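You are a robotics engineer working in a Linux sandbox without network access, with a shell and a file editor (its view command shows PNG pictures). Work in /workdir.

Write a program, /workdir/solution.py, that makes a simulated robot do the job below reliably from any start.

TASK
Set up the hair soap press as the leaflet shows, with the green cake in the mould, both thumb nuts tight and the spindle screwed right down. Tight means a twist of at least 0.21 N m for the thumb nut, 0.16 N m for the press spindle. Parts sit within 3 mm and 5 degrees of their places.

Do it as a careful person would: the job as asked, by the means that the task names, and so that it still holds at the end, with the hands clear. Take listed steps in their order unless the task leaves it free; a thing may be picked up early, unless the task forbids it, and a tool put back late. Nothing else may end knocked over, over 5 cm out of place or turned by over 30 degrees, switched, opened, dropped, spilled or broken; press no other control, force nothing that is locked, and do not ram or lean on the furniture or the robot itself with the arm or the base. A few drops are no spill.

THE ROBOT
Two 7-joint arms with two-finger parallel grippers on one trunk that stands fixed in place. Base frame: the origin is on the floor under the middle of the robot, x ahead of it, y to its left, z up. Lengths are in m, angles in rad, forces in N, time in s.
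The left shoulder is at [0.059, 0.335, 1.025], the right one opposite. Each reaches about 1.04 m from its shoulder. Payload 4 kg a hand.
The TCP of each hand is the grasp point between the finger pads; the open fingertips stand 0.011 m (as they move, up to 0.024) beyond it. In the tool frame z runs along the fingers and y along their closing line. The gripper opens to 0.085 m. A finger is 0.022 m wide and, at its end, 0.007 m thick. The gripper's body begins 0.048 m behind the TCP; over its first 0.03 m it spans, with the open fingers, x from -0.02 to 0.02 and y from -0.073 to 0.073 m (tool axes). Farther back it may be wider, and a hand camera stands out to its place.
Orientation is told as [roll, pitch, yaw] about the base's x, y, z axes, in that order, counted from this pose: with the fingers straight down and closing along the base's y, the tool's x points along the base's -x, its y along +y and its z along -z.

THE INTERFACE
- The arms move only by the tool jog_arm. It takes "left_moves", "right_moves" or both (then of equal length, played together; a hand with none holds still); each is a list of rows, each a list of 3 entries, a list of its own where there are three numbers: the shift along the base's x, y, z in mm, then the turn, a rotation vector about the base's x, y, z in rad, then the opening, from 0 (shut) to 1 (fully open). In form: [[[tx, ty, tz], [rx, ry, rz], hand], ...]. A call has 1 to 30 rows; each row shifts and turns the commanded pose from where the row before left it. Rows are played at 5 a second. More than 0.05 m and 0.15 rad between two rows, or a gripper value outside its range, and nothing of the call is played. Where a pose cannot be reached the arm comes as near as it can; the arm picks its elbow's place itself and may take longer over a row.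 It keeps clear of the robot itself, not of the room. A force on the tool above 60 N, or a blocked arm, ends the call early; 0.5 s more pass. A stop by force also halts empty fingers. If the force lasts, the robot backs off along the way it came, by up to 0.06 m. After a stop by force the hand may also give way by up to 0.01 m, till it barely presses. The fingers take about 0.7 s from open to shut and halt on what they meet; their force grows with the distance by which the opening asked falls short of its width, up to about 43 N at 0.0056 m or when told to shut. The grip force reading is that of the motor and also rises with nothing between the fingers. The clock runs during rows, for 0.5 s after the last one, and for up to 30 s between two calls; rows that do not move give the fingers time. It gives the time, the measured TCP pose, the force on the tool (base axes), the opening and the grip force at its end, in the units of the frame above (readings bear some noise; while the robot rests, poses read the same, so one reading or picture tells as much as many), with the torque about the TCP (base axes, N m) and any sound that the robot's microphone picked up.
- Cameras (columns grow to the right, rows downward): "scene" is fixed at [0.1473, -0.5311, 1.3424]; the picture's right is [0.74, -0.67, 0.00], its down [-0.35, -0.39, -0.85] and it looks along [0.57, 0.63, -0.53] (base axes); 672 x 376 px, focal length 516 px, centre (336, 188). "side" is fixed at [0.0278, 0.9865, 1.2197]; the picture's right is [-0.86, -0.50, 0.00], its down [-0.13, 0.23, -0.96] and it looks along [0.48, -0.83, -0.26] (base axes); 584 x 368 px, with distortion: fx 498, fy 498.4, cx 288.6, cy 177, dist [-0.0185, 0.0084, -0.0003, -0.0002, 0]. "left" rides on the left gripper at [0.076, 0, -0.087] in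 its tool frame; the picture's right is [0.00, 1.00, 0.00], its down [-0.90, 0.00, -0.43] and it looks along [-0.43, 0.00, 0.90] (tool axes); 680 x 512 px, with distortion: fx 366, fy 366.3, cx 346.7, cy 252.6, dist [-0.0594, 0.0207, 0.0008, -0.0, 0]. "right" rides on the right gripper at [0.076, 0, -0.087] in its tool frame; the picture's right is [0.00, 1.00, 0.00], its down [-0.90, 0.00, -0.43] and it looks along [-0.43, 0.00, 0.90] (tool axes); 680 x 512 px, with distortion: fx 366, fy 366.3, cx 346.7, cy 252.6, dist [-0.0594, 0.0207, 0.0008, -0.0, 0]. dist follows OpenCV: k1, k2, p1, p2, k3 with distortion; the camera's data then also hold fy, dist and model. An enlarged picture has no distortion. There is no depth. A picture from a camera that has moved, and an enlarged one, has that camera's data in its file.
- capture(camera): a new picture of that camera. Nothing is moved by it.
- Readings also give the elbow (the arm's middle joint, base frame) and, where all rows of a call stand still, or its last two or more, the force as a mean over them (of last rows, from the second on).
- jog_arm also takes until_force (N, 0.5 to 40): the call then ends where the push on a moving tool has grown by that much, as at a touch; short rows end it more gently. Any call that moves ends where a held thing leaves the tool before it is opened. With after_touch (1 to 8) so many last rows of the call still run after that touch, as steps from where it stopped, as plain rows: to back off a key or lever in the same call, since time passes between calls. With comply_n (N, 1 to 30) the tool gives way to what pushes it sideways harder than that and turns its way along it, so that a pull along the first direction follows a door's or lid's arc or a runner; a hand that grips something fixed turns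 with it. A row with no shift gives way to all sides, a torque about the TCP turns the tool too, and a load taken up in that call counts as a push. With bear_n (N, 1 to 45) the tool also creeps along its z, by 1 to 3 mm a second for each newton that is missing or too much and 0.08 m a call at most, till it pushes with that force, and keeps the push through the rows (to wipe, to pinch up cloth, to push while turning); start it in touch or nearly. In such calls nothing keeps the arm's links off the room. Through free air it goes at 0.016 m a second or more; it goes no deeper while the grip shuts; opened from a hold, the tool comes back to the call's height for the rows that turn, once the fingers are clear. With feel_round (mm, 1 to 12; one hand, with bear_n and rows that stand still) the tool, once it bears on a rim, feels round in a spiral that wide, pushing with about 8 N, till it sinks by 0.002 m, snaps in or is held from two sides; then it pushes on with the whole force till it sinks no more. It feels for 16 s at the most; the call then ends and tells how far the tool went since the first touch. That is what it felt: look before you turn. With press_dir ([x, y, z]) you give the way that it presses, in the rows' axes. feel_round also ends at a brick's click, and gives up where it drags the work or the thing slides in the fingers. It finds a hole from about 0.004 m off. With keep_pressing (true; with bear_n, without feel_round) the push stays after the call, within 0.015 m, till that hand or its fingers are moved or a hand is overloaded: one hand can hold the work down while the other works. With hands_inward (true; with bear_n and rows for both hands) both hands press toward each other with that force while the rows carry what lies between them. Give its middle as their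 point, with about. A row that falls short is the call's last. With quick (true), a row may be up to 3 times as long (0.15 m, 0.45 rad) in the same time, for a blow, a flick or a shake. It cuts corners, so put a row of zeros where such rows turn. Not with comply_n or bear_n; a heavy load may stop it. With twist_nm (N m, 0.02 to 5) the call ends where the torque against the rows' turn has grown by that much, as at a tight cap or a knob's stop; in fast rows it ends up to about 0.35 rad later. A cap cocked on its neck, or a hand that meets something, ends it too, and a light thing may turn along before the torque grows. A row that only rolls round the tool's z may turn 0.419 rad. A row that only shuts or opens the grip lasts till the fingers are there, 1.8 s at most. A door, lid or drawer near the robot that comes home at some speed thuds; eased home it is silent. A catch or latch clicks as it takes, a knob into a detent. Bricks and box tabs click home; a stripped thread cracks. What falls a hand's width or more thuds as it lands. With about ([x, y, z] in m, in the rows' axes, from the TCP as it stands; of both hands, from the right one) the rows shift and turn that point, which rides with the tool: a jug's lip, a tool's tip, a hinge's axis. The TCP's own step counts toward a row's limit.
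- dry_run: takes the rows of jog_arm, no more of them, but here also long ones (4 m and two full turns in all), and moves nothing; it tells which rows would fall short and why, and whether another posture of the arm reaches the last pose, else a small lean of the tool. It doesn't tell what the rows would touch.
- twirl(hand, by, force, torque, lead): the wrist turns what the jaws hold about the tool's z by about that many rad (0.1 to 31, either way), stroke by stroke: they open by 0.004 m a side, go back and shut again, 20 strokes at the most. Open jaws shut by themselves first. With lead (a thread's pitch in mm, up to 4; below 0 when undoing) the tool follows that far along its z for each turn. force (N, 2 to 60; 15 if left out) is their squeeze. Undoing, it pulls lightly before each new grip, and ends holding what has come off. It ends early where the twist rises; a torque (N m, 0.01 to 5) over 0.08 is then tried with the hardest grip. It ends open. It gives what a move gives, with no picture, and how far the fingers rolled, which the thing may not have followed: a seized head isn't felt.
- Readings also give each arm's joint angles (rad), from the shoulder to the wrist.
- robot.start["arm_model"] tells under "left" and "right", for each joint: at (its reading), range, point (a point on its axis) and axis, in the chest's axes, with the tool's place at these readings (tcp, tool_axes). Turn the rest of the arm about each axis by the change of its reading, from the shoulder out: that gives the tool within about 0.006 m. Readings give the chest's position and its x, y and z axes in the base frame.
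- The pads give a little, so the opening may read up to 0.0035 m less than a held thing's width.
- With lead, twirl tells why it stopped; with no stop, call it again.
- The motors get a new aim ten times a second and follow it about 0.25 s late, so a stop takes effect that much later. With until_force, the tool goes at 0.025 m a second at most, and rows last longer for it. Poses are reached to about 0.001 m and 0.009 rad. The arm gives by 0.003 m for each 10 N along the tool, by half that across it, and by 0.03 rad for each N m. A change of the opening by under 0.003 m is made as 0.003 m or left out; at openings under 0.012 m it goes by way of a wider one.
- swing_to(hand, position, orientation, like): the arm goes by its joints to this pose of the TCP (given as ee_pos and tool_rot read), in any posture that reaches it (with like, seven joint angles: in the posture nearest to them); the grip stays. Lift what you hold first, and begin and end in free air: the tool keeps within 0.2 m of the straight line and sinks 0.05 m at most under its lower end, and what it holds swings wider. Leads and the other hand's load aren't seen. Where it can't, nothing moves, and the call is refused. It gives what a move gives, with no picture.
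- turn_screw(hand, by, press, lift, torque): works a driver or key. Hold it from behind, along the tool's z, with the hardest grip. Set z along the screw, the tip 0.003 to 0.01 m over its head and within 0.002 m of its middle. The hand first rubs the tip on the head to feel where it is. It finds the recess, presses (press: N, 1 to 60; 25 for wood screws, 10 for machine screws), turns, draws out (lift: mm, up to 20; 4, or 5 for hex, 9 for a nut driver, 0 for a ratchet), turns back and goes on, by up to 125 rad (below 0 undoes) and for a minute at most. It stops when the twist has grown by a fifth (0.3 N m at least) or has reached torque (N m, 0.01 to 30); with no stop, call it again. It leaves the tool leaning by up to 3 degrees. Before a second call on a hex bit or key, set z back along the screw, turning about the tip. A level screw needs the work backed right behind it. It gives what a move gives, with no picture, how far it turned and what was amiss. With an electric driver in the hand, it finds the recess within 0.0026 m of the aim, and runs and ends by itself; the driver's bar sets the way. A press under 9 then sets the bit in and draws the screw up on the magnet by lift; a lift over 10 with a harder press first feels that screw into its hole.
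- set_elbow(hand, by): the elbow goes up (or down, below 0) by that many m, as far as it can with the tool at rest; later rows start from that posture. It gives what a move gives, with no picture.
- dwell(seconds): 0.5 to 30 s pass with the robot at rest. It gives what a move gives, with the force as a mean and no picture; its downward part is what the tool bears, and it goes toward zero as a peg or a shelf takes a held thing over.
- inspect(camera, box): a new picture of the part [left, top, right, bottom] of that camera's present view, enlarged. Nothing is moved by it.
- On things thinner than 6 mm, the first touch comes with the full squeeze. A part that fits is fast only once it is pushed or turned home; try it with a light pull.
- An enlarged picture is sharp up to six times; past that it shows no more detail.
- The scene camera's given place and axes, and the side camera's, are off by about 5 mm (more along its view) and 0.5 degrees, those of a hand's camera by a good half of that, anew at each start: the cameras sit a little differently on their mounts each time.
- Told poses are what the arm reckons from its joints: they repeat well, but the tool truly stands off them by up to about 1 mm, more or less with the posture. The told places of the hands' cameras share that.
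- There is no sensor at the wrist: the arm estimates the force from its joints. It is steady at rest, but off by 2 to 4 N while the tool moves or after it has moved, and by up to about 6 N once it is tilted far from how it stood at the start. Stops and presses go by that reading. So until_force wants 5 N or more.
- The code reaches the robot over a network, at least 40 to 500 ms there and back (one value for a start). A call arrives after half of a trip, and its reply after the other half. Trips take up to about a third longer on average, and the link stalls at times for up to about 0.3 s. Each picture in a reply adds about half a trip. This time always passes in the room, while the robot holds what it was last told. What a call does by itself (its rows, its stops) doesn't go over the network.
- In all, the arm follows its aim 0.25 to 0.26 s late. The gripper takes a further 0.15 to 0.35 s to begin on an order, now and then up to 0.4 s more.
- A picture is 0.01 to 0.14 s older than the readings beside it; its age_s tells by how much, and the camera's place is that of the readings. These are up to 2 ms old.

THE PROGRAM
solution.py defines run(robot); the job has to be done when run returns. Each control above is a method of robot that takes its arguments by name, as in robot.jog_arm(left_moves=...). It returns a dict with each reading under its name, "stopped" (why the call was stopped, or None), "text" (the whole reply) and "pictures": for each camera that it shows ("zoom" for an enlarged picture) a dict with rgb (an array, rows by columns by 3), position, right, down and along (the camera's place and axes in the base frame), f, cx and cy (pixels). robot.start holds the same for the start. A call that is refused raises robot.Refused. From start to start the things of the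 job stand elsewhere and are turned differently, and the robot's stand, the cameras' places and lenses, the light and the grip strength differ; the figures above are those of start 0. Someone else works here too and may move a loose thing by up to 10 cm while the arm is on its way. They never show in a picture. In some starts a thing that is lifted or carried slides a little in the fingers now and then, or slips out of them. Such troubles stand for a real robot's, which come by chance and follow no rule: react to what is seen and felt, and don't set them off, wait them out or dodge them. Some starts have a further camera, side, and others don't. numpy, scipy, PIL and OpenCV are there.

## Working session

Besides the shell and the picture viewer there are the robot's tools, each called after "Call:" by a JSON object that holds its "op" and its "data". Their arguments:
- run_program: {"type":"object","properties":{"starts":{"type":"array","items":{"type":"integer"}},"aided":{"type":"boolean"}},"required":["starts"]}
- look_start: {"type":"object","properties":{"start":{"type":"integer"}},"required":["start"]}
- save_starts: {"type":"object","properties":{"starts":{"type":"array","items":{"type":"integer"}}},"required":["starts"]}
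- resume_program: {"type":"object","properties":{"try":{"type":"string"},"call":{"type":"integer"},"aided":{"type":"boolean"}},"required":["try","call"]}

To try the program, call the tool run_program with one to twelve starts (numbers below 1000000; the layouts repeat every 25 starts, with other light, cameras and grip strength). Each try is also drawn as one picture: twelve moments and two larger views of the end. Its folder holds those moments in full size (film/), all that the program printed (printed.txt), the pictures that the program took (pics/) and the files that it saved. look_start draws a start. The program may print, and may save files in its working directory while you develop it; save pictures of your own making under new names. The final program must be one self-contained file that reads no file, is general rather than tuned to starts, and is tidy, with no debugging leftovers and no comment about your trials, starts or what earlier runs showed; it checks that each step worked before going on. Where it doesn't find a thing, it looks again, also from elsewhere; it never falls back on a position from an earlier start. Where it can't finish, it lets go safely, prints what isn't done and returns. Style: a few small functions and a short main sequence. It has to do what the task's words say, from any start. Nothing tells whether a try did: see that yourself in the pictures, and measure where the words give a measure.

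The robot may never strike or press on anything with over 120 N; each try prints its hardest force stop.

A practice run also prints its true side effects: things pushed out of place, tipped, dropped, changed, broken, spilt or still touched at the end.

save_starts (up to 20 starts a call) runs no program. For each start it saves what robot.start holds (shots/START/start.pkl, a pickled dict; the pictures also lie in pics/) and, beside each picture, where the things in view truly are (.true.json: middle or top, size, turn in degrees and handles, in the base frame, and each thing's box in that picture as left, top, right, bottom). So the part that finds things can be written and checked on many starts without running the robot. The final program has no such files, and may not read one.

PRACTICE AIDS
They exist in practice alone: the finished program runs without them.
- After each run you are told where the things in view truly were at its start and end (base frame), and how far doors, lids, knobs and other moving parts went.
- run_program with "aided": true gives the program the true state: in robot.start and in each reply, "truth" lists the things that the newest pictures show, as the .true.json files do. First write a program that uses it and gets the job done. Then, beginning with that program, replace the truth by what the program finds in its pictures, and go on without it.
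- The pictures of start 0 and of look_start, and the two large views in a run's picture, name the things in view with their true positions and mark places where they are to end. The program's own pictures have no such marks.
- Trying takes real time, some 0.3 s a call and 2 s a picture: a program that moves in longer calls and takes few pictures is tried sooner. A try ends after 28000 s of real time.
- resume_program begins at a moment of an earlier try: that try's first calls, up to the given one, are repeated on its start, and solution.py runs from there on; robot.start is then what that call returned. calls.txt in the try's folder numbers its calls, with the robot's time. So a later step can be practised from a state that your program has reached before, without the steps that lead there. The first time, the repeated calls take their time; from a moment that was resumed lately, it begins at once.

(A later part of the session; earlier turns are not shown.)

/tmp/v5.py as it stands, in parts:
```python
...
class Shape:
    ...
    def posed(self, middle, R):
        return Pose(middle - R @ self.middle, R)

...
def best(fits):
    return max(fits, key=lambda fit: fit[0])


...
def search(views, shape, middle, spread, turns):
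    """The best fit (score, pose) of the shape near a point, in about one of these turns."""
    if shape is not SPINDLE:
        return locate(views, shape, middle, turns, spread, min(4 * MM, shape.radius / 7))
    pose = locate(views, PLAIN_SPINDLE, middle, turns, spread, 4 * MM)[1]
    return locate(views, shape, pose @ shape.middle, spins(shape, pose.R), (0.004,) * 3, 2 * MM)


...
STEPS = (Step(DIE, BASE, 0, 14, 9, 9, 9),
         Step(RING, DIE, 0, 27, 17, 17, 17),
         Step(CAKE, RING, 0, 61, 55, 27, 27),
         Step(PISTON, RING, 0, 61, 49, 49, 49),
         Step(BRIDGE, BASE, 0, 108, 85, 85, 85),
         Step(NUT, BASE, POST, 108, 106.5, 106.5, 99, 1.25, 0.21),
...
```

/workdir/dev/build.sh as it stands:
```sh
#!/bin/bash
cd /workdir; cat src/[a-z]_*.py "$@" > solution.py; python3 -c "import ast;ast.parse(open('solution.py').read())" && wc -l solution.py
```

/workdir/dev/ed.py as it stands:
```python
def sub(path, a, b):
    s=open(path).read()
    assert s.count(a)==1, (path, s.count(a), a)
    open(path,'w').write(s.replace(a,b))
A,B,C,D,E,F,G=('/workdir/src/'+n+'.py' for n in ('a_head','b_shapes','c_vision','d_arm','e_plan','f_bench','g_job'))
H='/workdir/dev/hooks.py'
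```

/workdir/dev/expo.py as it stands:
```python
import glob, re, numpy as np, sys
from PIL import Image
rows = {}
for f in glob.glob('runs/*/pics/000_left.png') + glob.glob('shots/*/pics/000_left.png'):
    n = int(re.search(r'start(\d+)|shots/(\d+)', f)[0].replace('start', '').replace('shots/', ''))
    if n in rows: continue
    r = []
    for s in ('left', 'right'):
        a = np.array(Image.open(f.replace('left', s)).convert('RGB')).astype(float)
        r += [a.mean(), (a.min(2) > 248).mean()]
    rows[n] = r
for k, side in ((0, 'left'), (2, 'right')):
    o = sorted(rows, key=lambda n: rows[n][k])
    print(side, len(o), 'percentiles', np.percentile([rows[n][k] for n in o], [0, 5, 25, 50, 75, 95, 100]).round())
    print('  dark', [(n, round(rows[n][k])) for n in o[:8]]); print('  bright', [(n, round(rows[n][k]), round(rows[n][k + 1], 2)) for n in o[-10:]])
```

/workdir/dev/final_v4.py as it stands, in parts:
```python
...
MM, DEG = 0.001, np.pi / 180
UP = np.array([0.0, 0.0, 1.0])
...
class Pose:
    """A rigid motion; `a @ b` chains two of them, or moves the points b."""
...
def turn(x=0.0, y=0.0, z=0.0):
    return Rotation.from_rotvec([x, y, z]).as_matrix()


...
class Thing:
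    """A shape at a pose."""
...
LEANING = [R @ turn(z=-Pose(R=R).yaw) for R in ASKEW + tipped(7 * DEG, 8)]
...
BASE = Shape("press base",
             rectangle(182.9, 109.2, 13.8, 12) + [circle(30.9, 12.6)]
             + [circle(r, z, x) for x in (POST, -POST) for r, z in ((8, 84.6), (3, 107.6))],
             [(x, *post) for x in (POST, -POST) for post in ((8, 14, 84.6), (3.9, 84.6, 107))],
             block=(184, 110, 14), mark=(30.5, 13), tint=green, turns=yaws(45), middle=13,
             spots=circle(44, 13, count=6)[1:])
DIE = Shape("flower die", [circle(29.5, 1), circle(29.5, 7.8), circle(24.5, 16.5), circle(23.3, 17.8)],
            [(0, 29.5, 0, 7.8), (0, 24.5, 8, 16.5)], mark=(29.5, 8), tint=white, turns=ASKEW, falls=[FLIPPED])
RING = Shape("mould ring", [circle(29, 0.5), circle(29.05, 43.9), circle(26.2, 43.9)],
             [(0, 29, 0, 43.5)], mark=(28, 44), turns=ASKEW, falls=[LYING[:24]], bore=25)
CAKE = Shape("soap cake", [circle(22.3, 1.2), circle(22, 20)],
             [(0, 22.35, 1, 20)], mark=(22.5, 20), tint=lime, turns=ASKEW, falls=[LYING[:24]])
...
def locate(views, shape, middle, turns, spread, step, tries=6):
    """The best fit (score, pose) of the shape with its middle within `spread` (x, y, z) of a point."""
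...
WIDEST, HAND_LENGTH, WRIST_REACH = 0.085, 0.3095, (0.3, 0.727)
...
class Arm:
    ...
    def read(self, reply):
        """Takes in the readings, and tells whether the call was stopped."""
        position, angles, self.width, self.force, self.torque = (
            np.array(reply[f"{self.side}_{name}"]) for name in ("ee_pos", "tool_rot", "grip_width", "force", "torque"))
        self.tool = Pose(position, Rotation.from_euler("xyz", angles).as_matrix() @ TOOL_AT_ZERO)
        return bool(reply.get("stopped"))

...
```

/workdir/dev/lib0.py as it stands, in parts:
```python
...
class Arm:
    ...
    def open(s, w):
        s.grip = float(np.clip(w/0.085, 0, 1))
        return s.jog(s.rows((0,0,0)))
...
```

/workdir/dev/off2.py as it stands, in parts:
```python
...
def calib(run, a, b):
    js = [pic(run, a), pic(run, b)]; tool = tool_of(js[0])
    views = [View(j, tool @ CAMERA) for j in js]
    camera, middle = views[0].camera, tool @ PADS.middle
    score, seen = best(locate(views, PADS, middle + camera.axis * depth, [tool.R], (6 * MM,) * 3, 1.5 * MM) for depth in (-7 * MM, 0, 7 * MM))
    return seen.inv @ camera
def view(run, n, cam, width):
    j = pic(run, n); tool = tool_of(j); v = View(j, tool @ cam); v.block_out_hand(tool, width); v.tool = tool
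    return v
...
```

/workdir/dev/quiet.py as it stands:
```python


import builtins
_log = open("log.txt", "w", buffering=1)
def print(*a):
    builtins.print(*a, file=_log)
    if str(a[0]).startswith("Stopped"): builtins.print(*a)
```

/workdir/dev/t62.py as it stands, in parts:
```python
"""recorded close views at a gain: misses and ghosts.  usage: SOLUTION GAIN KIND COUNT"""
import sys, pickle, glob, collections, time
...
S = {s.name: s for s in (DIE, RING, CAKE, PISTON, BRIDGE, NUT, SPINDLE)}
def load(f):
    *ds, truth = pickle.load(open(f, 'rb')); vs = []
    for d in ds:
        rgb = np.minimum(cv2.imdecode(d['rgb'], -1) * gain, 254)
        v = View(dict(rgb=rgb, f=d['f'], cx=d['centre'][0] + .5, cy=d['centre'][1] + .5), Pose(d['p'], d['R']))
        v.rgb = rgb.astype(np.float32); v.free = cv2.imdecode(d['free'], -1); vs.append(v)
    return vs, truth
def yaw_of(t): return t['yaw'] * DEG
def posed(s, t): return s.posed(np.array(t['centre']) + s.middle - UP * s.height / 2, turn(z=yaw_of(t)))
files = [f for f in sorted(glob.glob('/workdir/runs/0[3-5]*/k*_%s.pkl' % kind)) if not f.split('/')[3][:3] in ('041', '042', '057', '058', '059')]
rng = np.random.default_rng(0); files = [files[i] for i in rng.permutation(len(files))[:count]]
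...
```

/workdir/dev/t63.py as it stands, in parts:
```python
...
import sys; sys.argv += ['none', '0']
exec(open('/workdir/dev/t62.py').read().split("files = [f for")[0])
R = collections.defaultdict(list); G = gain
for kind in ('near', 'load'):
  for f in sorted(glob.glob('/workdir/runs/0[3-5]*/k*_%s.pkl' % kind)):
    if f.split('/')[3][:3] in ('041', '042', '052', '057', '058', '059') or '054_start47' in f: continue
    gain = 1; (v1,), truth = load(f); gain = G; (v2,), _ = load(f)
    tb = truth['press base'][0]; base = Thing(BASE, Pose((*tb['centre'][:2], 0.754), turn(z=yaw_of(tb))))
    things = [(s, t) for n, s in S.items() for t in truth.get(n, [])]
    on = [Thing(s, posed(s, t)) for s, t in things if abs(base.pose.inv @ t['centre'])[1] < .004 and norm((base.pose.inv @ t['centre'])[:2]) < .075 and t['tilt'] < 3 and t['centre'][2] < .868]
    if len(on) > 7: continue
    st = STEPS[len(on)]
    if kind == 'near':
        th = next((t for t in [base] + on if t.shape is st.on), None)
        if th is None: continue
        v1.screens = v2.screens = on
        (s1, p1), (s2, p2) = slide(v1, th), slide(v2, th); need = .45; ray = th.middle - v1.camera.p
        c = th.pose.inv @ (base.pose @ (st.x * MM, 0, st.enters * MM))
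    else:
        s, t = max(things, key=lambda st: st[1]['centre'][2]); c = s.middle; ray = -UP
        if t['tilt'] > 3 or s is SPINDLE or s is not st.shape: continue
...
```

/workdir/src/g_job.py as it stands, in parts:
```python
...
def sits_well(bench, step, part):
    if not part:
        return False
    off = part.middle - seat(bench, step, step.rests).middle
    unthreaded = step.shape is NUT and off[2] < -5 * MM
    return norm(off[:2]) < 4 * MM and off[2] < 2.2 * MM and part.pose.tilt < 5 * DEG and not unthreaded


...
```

View /tmp/m1.png

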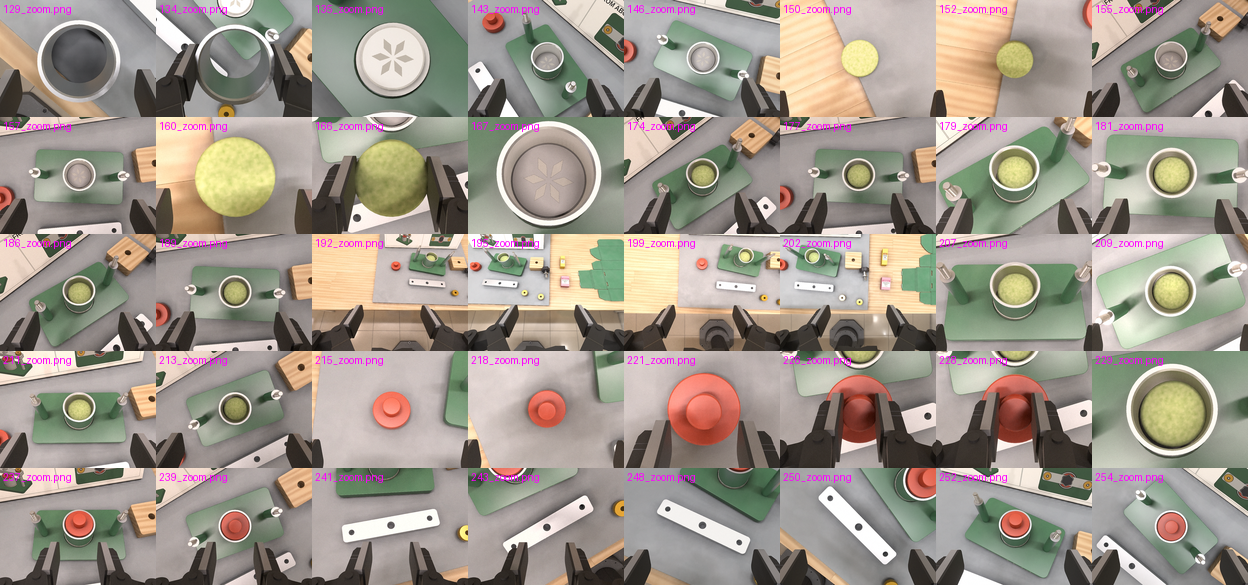

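```bash
cd /workdir; ls runs/060_start77/pics | grep zoom.png | head -4 | tr '\n' ' '; cat > dev/t64.py <<'EOF'
import sys
exec(open('/workdir/dev/off2.py').read())
import os
run = '060_start77'
ns = sorted(int(f[:3]) for f in os.listdir(f'/workdir/runs/{run}/pics') if f.endswith('zoom.png'))
cams = dict(left=calib(run, *ns[:2]), right=calib(run, *ns[2:4]))
for pair in ((174, 177), (186, 189), (211, 213)):
  for side in ('left', 'right'):
    vs = [view(run, n, cams[side], 0.057 if pair[0] < 200 else WIDEST) for n in pair]
    base = Thing(BASE, Pose((0.74, 0.011, 0.754), turn(z=78 * DEG)))
    on = lambda b: [Thing(s, b + UP * z * MM) for s, z in ((DIE, 9), (RING, 17))]
    for v in vs: v.screens = on(base.pose) + [Thing(CAKE, base.pose + UP * 0.027)]
    sb, b = locate(vs, BASE, base.middle, [base.pose.R], (0.012, 0.012, 0), 2 * MM)
    w = Thing(CAKE, b + UP * 0.027)
    s, p = locate(vs, CAKE, w.middle, [w.pose.R], (0.004, 0.004, 0.006), 2 * MM)
    s2, p2 = locate(vs, CAKE, w.middle + UP * 0.02, [t @ w.pose.R for t in LEANING], (0.012, 0.012, 0.02), 4 * MM)
    print(pair, side, 'base %.2f' % sb, b.p / MM, '| cake %.2f' % s, (p @ CAKE.middle - w.middle) / MM, 'tilt %.0f' % (p.tilt / DEG), '| askew %.2f' % s2, (p2 @ CAKE.middle - w.middle) / MM, 'tilt %.0f' % (p2.tilt / DEG))
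EOF
python3 dev/t64.py dev/final_v4.py
python3 - <<'EOF'
import re, glob, collections, numpy as np
D = collections.defaultdict(list); Z = {'flower die': 9, 'mould ring': 17, 'soap cake': 27, 'press piston': 49, 'press bridge': 85}
for f in glob.glob('/workdir/runs/0[3-5]*/printed.txt') + glob.glob('/workdir/runs/0[3-5]*/log.txt'):
    for l in open(f):
        m = re.match(r"ON PRESS ([a-z ]+) ([\d.-]+) \[.*\] tilt ([\d.]+) err \[([^\]]*)\] tilt 0 rel \[([^\]]*)\]", l)
        if m and m[1] in Z and float(m[2]) > .42 and np.linalg.norm(np.array(m[4].split(), float)) < 12: D[m[1]].append((float(m[5].split()[2]) - Z[m[1]], float(m[3]), float(m[2])))
for k, v in D.items():
    a = np.array(v); print(k, len(a), 'height off: min %.1f median %.1f top' % (a[:, 0].min(), np.median(a[:, 0])), np.sort(a[:, 0])[-4:].round(1), 'tilted', (a[:, 1] > 5).sum())
EOF
```

```text
004_zoom.png 005_zoom.png 009_zoom.png 010_zoom.png (174, 177) left base 0.52 [740.77   9.83 753.56] | cake 0.72 [-1.25  0.44  2.7 ] tilt 0 | askew 0.69 [-5.01 -1.98 24.91] tilt 21
(174, 177) right base 0.40 [740.55   7.22 756.85] | cake 0.75 [-2.28 -2.11 -3.37] tilt 0 | askew 0.66 [-3.68 -1.15 20.41] tilt 0
(186, 189) left base 0.53 [740.74   9.9  753.86] | cake 0.73 [-1.29  0.21  2.69] tilt 0 | askew 0.69 [-4.18 -3.39 21.28] tilt 23
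(186, 189) right base 0.37 [740.43   7.04 756.71] | cake 0.76 [-1.91 -1.83 -4.03] tilt 0 | askew 0.68 [-0.25 -0.34 -4.38] tilt 12
(211, 213) left base 0.52 [741.16  10.37 754.55] | cake 0.70 [ 0.81 -1.26 -2.59] tilt 0 | askew 0.64 [-1.42 -3.39 17.21] tilt 12
(211, 213) right base 0.53 [739.68   7.25 757.15] | cake 0.70 [ 0.68 -1.33 -2.28] tilt 0 | askew 0.66 [-0.36 -4.62 16.65] tilt 15
flower die 46 height off: min -1.7 median -0.0 top [3.7 4.9 6.3 6.4] tilted 0
mould ring 39 height off: min -2.1 median -0.6 top [-0.2 -0.1  0.   0.1] tilted 0
soap cake 40 height off: min -7.0 median -2.5 top [1.1 2.  2.  2.1] tilted 0
press piston 40 height off: min -3.7 median -0.5 top [1.4 1.4 1.6 2.1] tilted 0
press bridge 40 height off: min -3.1 median -1.0 top [-0.1  0.   0.3  0.4] tilted 0
```

```bash
cd /workdir; cat > dev/e_cake.py <<'EOF'
from ed import *
sub(G, '''    return norm(off[:2]) < 4 * MM and off[2] < 2.2 * MM and''', '''    slack = 6 * MM if step.shape is CAKE else 2.2 * MM  # deep in the ring, the cake's height shows badly
    return norm(off[:2]) < 4 * MM and off[2] < slack and''')
EOF
cd dev; PYTHONPATH=. python3 e_cake.py; cd ..
grep -H 'ON PRESS flower die' runs/0[3-5]*/printed.txt runs/0[3-5]*/log.txt | awk '{s=$5+0; if (s>0.42) print}' | grep -E 'rel \[[^]]* 1[1-9]\.[0-9 ]*\]' | cut -c1-170; sed -n '/^def sits_well/,/^def stroke/p' src/g_job.py
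```

```text
runs/037_start6/printed.txt:ON PRESS flower die 0.74 [705 -25 775] tilt 0.0 err [-0.1  1.2  0.5] tilt 6 rel [ 1.6  2.4 12.9] yaw -0.90
runs/037_start6/printed.txt:ON PRESS flower die 0.59 [705 -26 777] tilt 0.0 err [-0.1  0.5  1.6] tilt 6 rel [ 0.5  2.5 13.8] yaw 1.16
runs/037_start6/printed.txt:ON PRESS flower die 0.76 [705 -25 776] tilt 0.0 err [0.  0.9 1.1] tilt 6 rel [ 1.4  2.6 13.3] yaw -0.44
runs/037_start6/printed.txt:ON PRESS flower die 0.64 [705 -25 775] tilt 0.0 err [-0.3  0.6 -0.1] tilt 6 rel [ 0.9  2.8 12. ] yaw -0.09
runs/040_start4/printed.txt:ON PRESS flower die 0.70 [720 136 779] tilt 0.0 err [ 1.4 -0.5  7.4] tilt 0 rel [-0.6 -0.7 13.9] yaw -0.43
runs/049_start5/printed.txt:ON PRESS flower die 0.63 [709  88 779] tilt 0.0 err [ 0.6 -0.1  7.1] tilt 0 rel [-0.5 -1.  15.3] yaw -1.25
runs/054_start38/log.txt:ON PRESS flower die 0.72 [735 135 777] tilt 0.0 err [0.7 0.2 4.7] tilt 0 rel [-0.1 -1.3 12.7] yaw -0.26
runs/054_start46/log.txt:ON PRESS flower die 0.65 [714  79 779] tilt 0.0 err [1.2 0.4 7.3] tilt 0 rel [-0.8 -0.4 15.4] yaw 0.24
def sits_well(bench, step, part):
    if not part:
        return False
    off = part.middle - seat(bench, step, step.rests).middle
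    unthreaded = step.shape is NUT and off[2] < -5 * MM
    slack = 6 * MM if step.shape is CAKE else 2.2 * MM  # deep in the ring, the cake's height shows badly
    return norm(off[:2]) < 4 * MM and off[2] < slack and part.pose.tilt < 5 * DEG and not unthreaded


def mount(bench, step):
    """Gets the step's part into its place, and counts it to the press."""
    for repeats in range(14):
        placed = attempt(bench, carry, step)
        part = attempt(bench, find_on_press, step, bench.gauge or bench.nearer(bench.press[0]))
        if placed and not sits_well(bench, step, part):
            part = attempt(bench, find_on_press, step, bench.other(bench.gauge)) or part
        if sits_well(bench, step, part):
            wanted = seat(bench, step, step.rests)
            return bench.press.append(Thing(step.shape, wanted.pose + (part.middle - wanted.middle) * (1, 1, 0)))
        if placed or repeats > 1:
            bench.dropped.add(step.shape)
        if not (placed and part):
            attempt(bench, Bench.survey)
        if part and (placed or not bench.lying(step.shape)):
            bench.loose.append(part)
    raise Trouble(f"the {step.shape.name} is not in its place")


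def stroke(arm, part, grip, headings, pitch, home, twist):
```

```bash
cd /workdir; cat src/[a-z]_*.py | grep -v '# dev$' > /tmp/v5.py; python3 - <<'EOF'
s = open('dev/t62.py').read()
head = s.split("files = [f for")[0]
open('dev/t65.py', 'w').write(head.replace('recorded close views at a gain: misses and ghosts', 'false rejections on the press: one search against two') + '''
R = collections.defaultdict(list)
for f in sorted(glob.glob('/workdir/runs/0[3-5]*/k*_press.pkl')):
    if f.split('/')[3][:3] in ('041', '042', '052', '057', '058', '059') or '054_start47' in f: continue
    truth = pickle.load(open(f, 'rb'))[-1]
    tb = truth['press base'][0]; base = Thing(BASE, Pose((*tb['centre'][:2], 0.754), turn(z=yaw_of(tb))))
    things = [(s, t) for n, s in S.items() for t in truth.get(n, []) if norm((base.pose.inv @ t['centre'])[:2]) < .006]
    if str(len(things)) not in kind: continue
    on = [Thing(s, posed(s, t)) for s, t in things]; st = STEPS[len(on) - 1]; s, t = things[-1]
    if s is not st.shape: continue
    vs = load(f)[0]
    for v in vs: v.screens = on
    b = locate(vs, BASE, base.middle, [base.pose.R], (.012, .012, 0), 2 * MM)[1]; w = Thing(s, b + UP * st.rests * MM)
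    fits = [locate(vs, s, w.middle, [w.pose.R], (.004, .004, r), 2 * MM) for r in (0.006, 0)]
    rej = lambda fit: (fit[1] @ s.middle - w.middle)[2] > (2.2 if s is not CAKE else 6) * MM or fit[1].tilt > 5 * DEG or fit[0] < s.sure
    R[s.name, 'askew' if t['tilt'] > 3 else 'seated'].append((rej(fits[0]), rej(best(fits))))
for k, r in sorted(R.items()): print(gain, k, len(r), 'rejected with one search / two:', np.sum(r, 0))
''')
EOF
export OMP_NUM_THREADS=1 OPENBLAS_NUM_THREADS=1
( timeout 540 python3 dev/t65.py /tmp/v5.py 1 134 0 > /tmp/a1.txt 2>&1 & ); timeout 540 python3 dev/t65.py /tmp/v5.py 1.3 134 0 > /tmp/b1.txt 2>&1; sleep 8; cat /tmp/a1.txt /tmp/b1.txt
```

```text
1.0 ('flower die', 'askew') 5 rejected with one search / two: [5 4]
1.0 ('flower die', 'seated') 73 rejected with one search / two: [3 0]
1.0 ('press piston', 'seated') 54 rejected with one search / two: [3 2]
1.0 ('soap cake', 'seated') 51 rejected with one search / two: [2 0]
1.3 ('flower die', 'askew') 5 rejected with one search / two: [5 5]
1.3 ('flower die', 'seated') 73 rejected with one search / two: [20  8]
1.3 ('press piston', 'seated') 54 rejected with one search / two: [3 3]
1.3 ('soap cake', 'seated') 51 rejected with one search / two: [0 0]
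```

Call:
{"op": "save_starts", "data": {"starts": [200,201,202,203,204,205,206,207,208,209,210,211,212,213,214,215,216,217,218,219]}}

```text
shots/200: start.pkl, pics/000_scene.true.json, pics/000_right.true.json, pics/000_left.true.json, pics/000_side.true.json
shots/201: start.pkl, pics/000_scene.true.json, pics/000_right.true.json, pics/000_left.true.json, pics/000_side.true.json
shots/202: start.pkl, pics/000_scene.true.json, pics/000_right.true.json, pics/000_left.true.json, pics/000_side.true.json
shots/203: start.pkl, pics/000_scene.true.json, pics/000_right.true.json, pics/000_left.true.json, pics/000_side.true.json
shots/204: start.pkl, pics/000_scene.true.json, pics/000_right.true.json, pics/000_left.true.json, pics/000_side.true.json
shots/205: start.pkl, pics/000_scene.true.json, pics/000_right.true.json, pics/000_left.true.json, pics/000_side.true.json
shots/206: start.pkl, pics/000_scene.true.json, pics/000_right.true.json, pics/000_left.true.json, pics/000_side.true.json
shots/207: start.pkl, pics/000_scene.true.json, pics/000_right.true.json, pics/000_left.true.json, pics/000_side.true.json
shots/208: start.pkl, pics/000_scene.true.json, pics/000_right.true.json, pics/000_left.true.json, pics/000_side.true.json
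shots/209: start.pkl, pics/000_scene.true.json, pics/000_right.true.json, pics/000_left.true.json, pics/000_side.true.json
shots/210: start.pkl, pics/000_scene.true.json, pics/000_right.true.json, pics/000_left.true.json, pics/000_side.true.json
shots/211: start.pkl, pics/000_scene.true.json, pics/000_right.true.json, pics/000_left.true.json, pics/000_side.true.json
shots/212: start.pkl, pics/000_scene.true.json, pics/000_right.true.json, pics/000_left.true.json, pics/000_side.true.json
shots/213: start.pkl, pics/000_scene.true.json, pics/000_right.true.json, pics/000_left.true.json, pics/000_side.true.json
shots/214: start.pkl, pics/000_scene.true.json, pics/000_right.true.json, pics/000_left.true.json, pics/000_side.true.json
shots/215: start.pkl, pics/000_scene.true.json, pics/000_right.true.json, pics/000_left.true.json, pics/000_side.true.json
shots/216: start.pkl, pics/000_scene.true.json, pics/000_right.true.json, pics/000_left.true.json, pics/000_side.true.json
shots/217: start.pkl, pics/000_scene.true.json, pics/000_right.true.json, pics/000_left.true.json, pics/000_side.true.json
shots/218: start.pkl, pics/000_scene.true.json, pics/000_right.true.json, pics/000_left.true.json, pics/000_side.true.json
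shots/219: start.pkl, pics/000_scene.true.json, pics/000_right.true.json, pics/000_left.true.json, pics/000_side.true.json
```

Call:
{"op": "save_starts", "data": {"starts": [220,221,222,223,224,225,226,227,228,229,230,231,232,233,234,235,236,237,238,239]}}

```text
shots/220: start.pkl, pics/000_scene.true.json, pics/000_right.true.json, pics/000_left.true.json, pics/000_side.true.json
shots/221: start.pkl, pics/000_scene.true.json, pics/000_right.true.json, pics/000_left.true.json, pics/000_side.true.json
shots/222: start.pkl, pics/000_scene.true.json, pics/000_right.true.json, pics/000_left.true.json, pics/000_side.true.json
shots/223: start.pkl, pics/000_scene.true.json, pics/000_right.true.json, pics/000_left.true.json, pics/000_side.true.json
shots/224: start.pkl, pics/000_scene.true.json, pics/000_right.true.json, pics/000_left.true.json, pics/000_side.true.json
shots/225: start.pkl, pics/000_scene.true.json, pics/000_right.true.json, pics/000_left.true.json, pics/000_side.true.json
shots/226: start.pkl, pics/000_scene.true.json, pics/000_right.true.json, pics/000_left.true.json, pics/000_side.true.json
shots/227: start.pkl, pics/000_scene.true.json, pics/000_right.true.json, pics/000_left.true.json, pics/000_side.true.json
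shots/228: start.pkl, pics/000_scene.true.json, pics/000_right.true.json, pics/000_left.true.json, pics/000_side.true.json
shots/229: start.pkl, pics/000_scene.true.json, pics/000_right.true.json, pics/000_left.true.json, pics/000_side.true.json
shots/230: start.pkl, pics/000_scene.true.json, pics/000_right.true.json, pics/000_left.true.json, pics/000_side.true.json
shots/231: start.pkl, pics/000_scene.true.json, pics/000_right.true.json, pics/000_left.true.json, pics/000_side.true.json
shots/232: start.pkl, pics/000_scene.true.json, pics/000_right.true.json, pics/000_left.true.json, pics/000_side.true.json
shots/233: start.pkl, pics/000_scene.true.json, pics/000_right.true.json, pics/000_left.true.json, pics/000_side.true.json
shots/234: start.pkl, pics/000_scene.true.json, pics/000_right.true.json, pics/000_left.true.json, pics/000_side.true.json
shots/235: start.pkl, pics/000_scene.true.json, pics/000_right.true.json, pics/000_left.true.json, pics/000_side.true.json
shots/236: start.pkl, pics/000_scene.true.json, pics/000_right.true.json, pics/000_left.true.json, pics/000_side.true.json
shots/237: start.pkl, pics/000_scene.true.json, pics/000_right.true.json, pics/000_left.true.json, pics/000_side.true.json
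shots/238: start.pkl, pics/000_scene.true.json, pics/000_right.true.json, pics/000_left.true.json, pics/000_side.true.json
shots/239: start.pkl, pics/000_scene.true.json, pics/000_right.true.json, pics/000_left.true.json, pics/000_side.true.json
```

Call:
{"op": "save_starts", "data": {"starts": [240,241,242,243,244,245,246,247,248,249,250,251,252,253,254,255,256,257,258,259]}}

```text
shots/240: start.pkl, pics/000_scene.true.json, pics/000_right.true.json, pics/000_left.true.json, pics/000_side.true.json
shots/241: start.pkl, pics/000_scene.true.json, pics/000_right.true.json, pics/000_left.true.json, pics/000_side.true.json
shots/242: start.pkl, pics/000_scene.true.json, pics/000_right.true.json, pics/000_left.true.json, pics/000_side.true.json
shots/243: start.pkl, pics/000_scene.true.json, pics/000_right.true.json, pics/000_left.true.json, pics/000_side.true.json
shots/244: start.pkl, pics/000_scene.true.json, pics/000_right.true.json, pics/000_left.true.json, pics/000_side.true.json
shots/245: start.pkl, pics/000_scene.true.json, pics/000_right.true.json, pics/000_left.true.json, pics/000_side.true.json
shots/246: start.pkl, pics/000_scene.true.json, pics/000_right.true.json, pics/000_left.true.json, pics/000_side.true.json
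shots/247: start.pkl, pics/000_scene.true.json, pics/000_right.true.json, pics/000_left.true.json, pics/000_side.true.json
shots/248: start.pkl, pics/000_scene.true.json, pics/000_right.true.json, pics/000_left.true.json, pics/000_side.true.json
shots/249: start.pkl, pics/000_scene.true.json, pics/000_right.true.json, pics/000_left.true.json, pics/000_side.true.json
shots/250: start.pkl, pics/000_scene.true.json, pics/000_right.true.json, pics/000_left.true.json, pics/000_side.true.json
shots/251: start.pkl, pics/000_scene.true.json, pics/000_right.true.json, pics/000_left.true.json, pics/000_side.true.json
shots/252: start.pkl, pics/000_scene.true.json, pics/000_right.true.json, pics/000_left.true.json, pics/000_side.true.json
shots/253: start.pkl, pics/000_scene.true.json, pics/000_right.true.json, pics/000_left.true.json, pics/000_side.true.json
shots/254: start.pkl, pics/000_scene.true.json, pics/000_right.true.json, pics/000_left.true.json, pics/000_side.true.json
shots/255: start.pkl, pics/000_scene.true.json, pics/000_right.true.json, pics/000_left.true.json, pics/000_side.true.json
shots/256: start.pkl, pics/000_scene.true.json, pics/000_right.true.json, pics/000_left.true.json, pics/000_side.true.json
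shots/257: start.pkl, pics/000_scene.true.json, pics/000_right.true.json, pics/000_left.true.json, pics/000_side.true.json
shots/258: start.pkl, pics/000_scene.true.json, pics/000_right.true.json, pics/000_left.true.json, pics/000_side.true.json
shots/259: start.pkl, pics/000_scene.true.json, pics/000_right.true.json, pics/000_left.true.json, pics/000_side.true.json
```

Call:
{"op": "save_starts", "data": {"starts": [260,261,262,263,264,265,266,267,268,269,270,271,272,273,274,275,276,277,278,279]}}

```text
shots/260: start.pkl, pics/000_scene.true.json, pics/000_right.true.json, pics/000_left.true.json, pics/000_side.true.json
shots/261: start.pkl, pics/000_scene.true.json, pics/000_right.true.json, pics/000_left.true.json, pics/000_side.true.json
shots/262: start.pkl, pics/000_scene.true.json, pics/000_right.true.json, pics/000_left.true.json, pics/000_side.true.json
shots/263: start.pkl, pics/000_scene.true.json, pics/000_right.true.json, pics/000_left.true.json, pics/000_side.true.json
shots/264: start.pkl, pics/000_scene.true.json, pics/000_right.true.json, pics/000_left.true.json, pics/000_side.true.json
shots/265: start.pkl, pics/000_scene.true.json, pics/000_right.true.json, pics/000_left.true.json, pics/000_side.true.json
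shots/266: start.pkl, pics/000_scene.true.json, pics/000_right.true.json, pics/000_left.true.json, pics/000_side.true.json
shots/267: start.pkl, pics/000_scene.true.json, pics/000_right.true.json, pics/000_left.true.json, pics/000_side.true.json
shots/268: start.pkl, pics/000_scene.true.json, pics/000_right.true.json, pics/000_left.true.json, pics/000_side.true.json
shots/269: start.pkl, pics/000_scene.true.json, pics/000_right.true.json, pics/000_left.true.json, pics/000_side.true.json
shots/270: start.pkl, pics/000_scene.true.json, pics/000_right.true.json, pics/000_left.true.json, pics/000_side.true.json
shots/271: start.pkl, pics/000_scene.true.json, pics/000_right.true.json, pics/000_left.true.json, pics/000_side.true.json
shots/272: start.pkl, pics/000_scene.true.json, pics/000_right.true.json, pics/000_left.true.json, pics/000_side.true.json
shots/273: start.pkl, pics/000_scene.true.json, pics/000_right.true.json, pics/000_left.true.json, pics/000_side.true.json
shots/274: start.pkl, pics/000_scene.true.json, pics/000_right.true.json, pics/000_left.true.json, pics/000_side.true.json
shots/275: start.pkl, pics/000_scene.true.json, pics/000_right.true.json, pics/000_left.true.json, pics/000_side.true.json
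shots/276: start.pkl, pics/000_scene.true.json, pics/000_right.true.json, pics/000_left.true.json, pics/000_side.true.json
shots/277: start.pkl, pics/000_scene.true.json, pics/000_right.true.json, pics/000_left.true.json, pics/000_side.true.json
shots/278: start.pkl, pics/000_scene.true.json, pics/000_right.true.json, pics/000_left.true.json, pics/000_side.true.json
shots/279: start.pkl, pics/000_scene.true.json, pics/000_right.true.json, pics/000_left.true.json, pics/000_side.true.json
```

```bash
cd /workdir; python3 dev/expo.py | sed 's/np.float64//g'; python3 - <<'EOF'
import glob, re, numpy as np, cv2
rows = {}
for f in glob.glob('/workdir/runs/*/pics/000_left.png') + glob.glob('/workdir/shots/*/pics/000_left.png'):
    n = int(re.search(r'start(\d+)|shots/(\d+)', f)[0].replace('start', '').replace('shots/', ''))
    for s in ('left', 'right'):
        if (n, s) in rows: continue
        a = cv2.imread(f.replace('left', s)).astype(np.float32); g = a[..., 1]
        noise = np.median(abs(g - cv2.GaussianBlur(g, (0, 0), 1.2)))
        e = lambda sg: np.percentile(np.hypot(*np.gradient(cv2.GaussianBlur(g, (0, 0), sg))), 99.5)
        m = a.mean((0, 1)); rows[n, s] = (noise, e(0.6) / e(2.5), m[2] / m[0], m[1] / np.sqrt(m[0] * m[2]))
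for k, name in enumerate(('grain', 'sharpness', 'red/blue', 'green')):
    o = sorted(rows, key=lambda key: rows[key][k]); f = lambda ks: ' '.join('%d%s=%.2f' % (n, s[0], rows[n, s][k]) for n, s in ks)
    print(name, 'median %.2f' % np.median([r[k] for r in rows.values()]), '\n  low ', f(o[:7]), '\n  high', f(o[-7:]))
EOF
```

```text
left 155 percentiles [ 92. 106. 118. 126. 134. 145. 156.]
  dark [(208, 92), (243, 95), (42, 96), (67, 102), (34, 102), (220, 104), (7, 105), (219, 106)]
  bright [(8, 145, (0.01)), (216, 145, (0.01)), (271, 146, (0.0)), (225, 149, (0.04)), (15, 151, (0.03)), (217, 152, (0.03)), (20, 152, (0.01)), (211, 153, (0.03)), (276, 154, (0.02)), (269, 156, (0.02))]
right 155 percentiles [ 93. 106. 114. 121. 131. 148. 173.]
  dark [(23, 93), (65, 94), (202, 98), (76, 98), (239, 100), (48, 104), (0, 105), (67, 105)]
  bright [(232, 146, (0.01)), (262, 147, (0.03)), (29, 148, (0.02)), (209, 149, (0.04)), (20, 149, (0.03)), (212, 150, (0.03)), (2, 151, (0.02)), (25, 151, (0.03)), (32, 153, (0.04)), (83, 173, (0.07))]
grain median 1.11 
  low  219r=0.61 203r=0.62 202r=0.63 31l=0.65 74r=0.65 229r=0.65 248l=0.66 
  high 251l=1.79 66r=1.79 81l=1.79 217l=1.82 240r=1.87 83l=1.88 65l=1.90
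sharpness median 2.29 
  low  215r=1.86 46l=1.91 208l=1.91 43l=1.92 240l=1.92 15l=1.93 248r=1.93 
  high 31r=2.69 256l=2.70 49l=2.70 34r=2.74 45l=2.75 11r=2.77 2r=2.77
red/blue median 1.22 
  low  37r=1.03 38r=1.03 76r=1.06 275r=1.06 30r=1.06 205r=1.07 275l=1.07 
  high 264l=1.41 77l=1.41 79l=1.42 243l=1.43 11l=1.43 223l=1.43 18l=1.51
green median 1.03 
  low  264l=0.99 252l=1.00 10l=1.00 12l=1.00 36l=1.00 277l=1.00 60l=1.00 
  high 265r=1.07 0r=1.07 30r=1.07 71r=1.07 217r=1.07 207r=1.08 79r=1.10
```

```bash
cd /workdir; dev/build.sh dev/hooks.py dev/quiet.py; grep -n 'find_on_press' solution.py; cat dev/sum.sh
```

```text
1397 solution.py
1144:def find_on_press(bench, step, arm):
1199:        part = attempt(bench, find_on_press, step, bench.gauge or bench.nearer(bench.press[0]))
1201:            part = attempt(bench, find_on_press, step, bench.other(bench.gauge)) or part
1255:    return held >= 2 and (find_on_press(bench, step, arm).middle - seat(bench, step, step.ends).middle)[2] < 4.5 * MM
#!/bin/bash
# short digest of runs
for d in "$@"; do echo "#### $d"; awk '
/^  stroke/ {s=s" "$2($4==1?"!":""); next}
/the torque grew/ {next}
/joints/ {j++; if (j<3) print substr($0,1,130); next}
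/^base|^survey|^put cost|neighbour|^calibrated|^measure|^again|^near|^width|^load|^PUT|^ON PRESS/ {if (ENVIRON["V"]) {if (s) print "strokes"s; s=""; print substr($0,1,130)}; next}
{if (s) print "strokes"s; s=""; print substr($0,1,($1=="TRUE"?330:150))}' $(ls /workdir/runs/$d/log.txt /workdir/runs/$d/printed.txt 2>/dev/null | head -1); done
```

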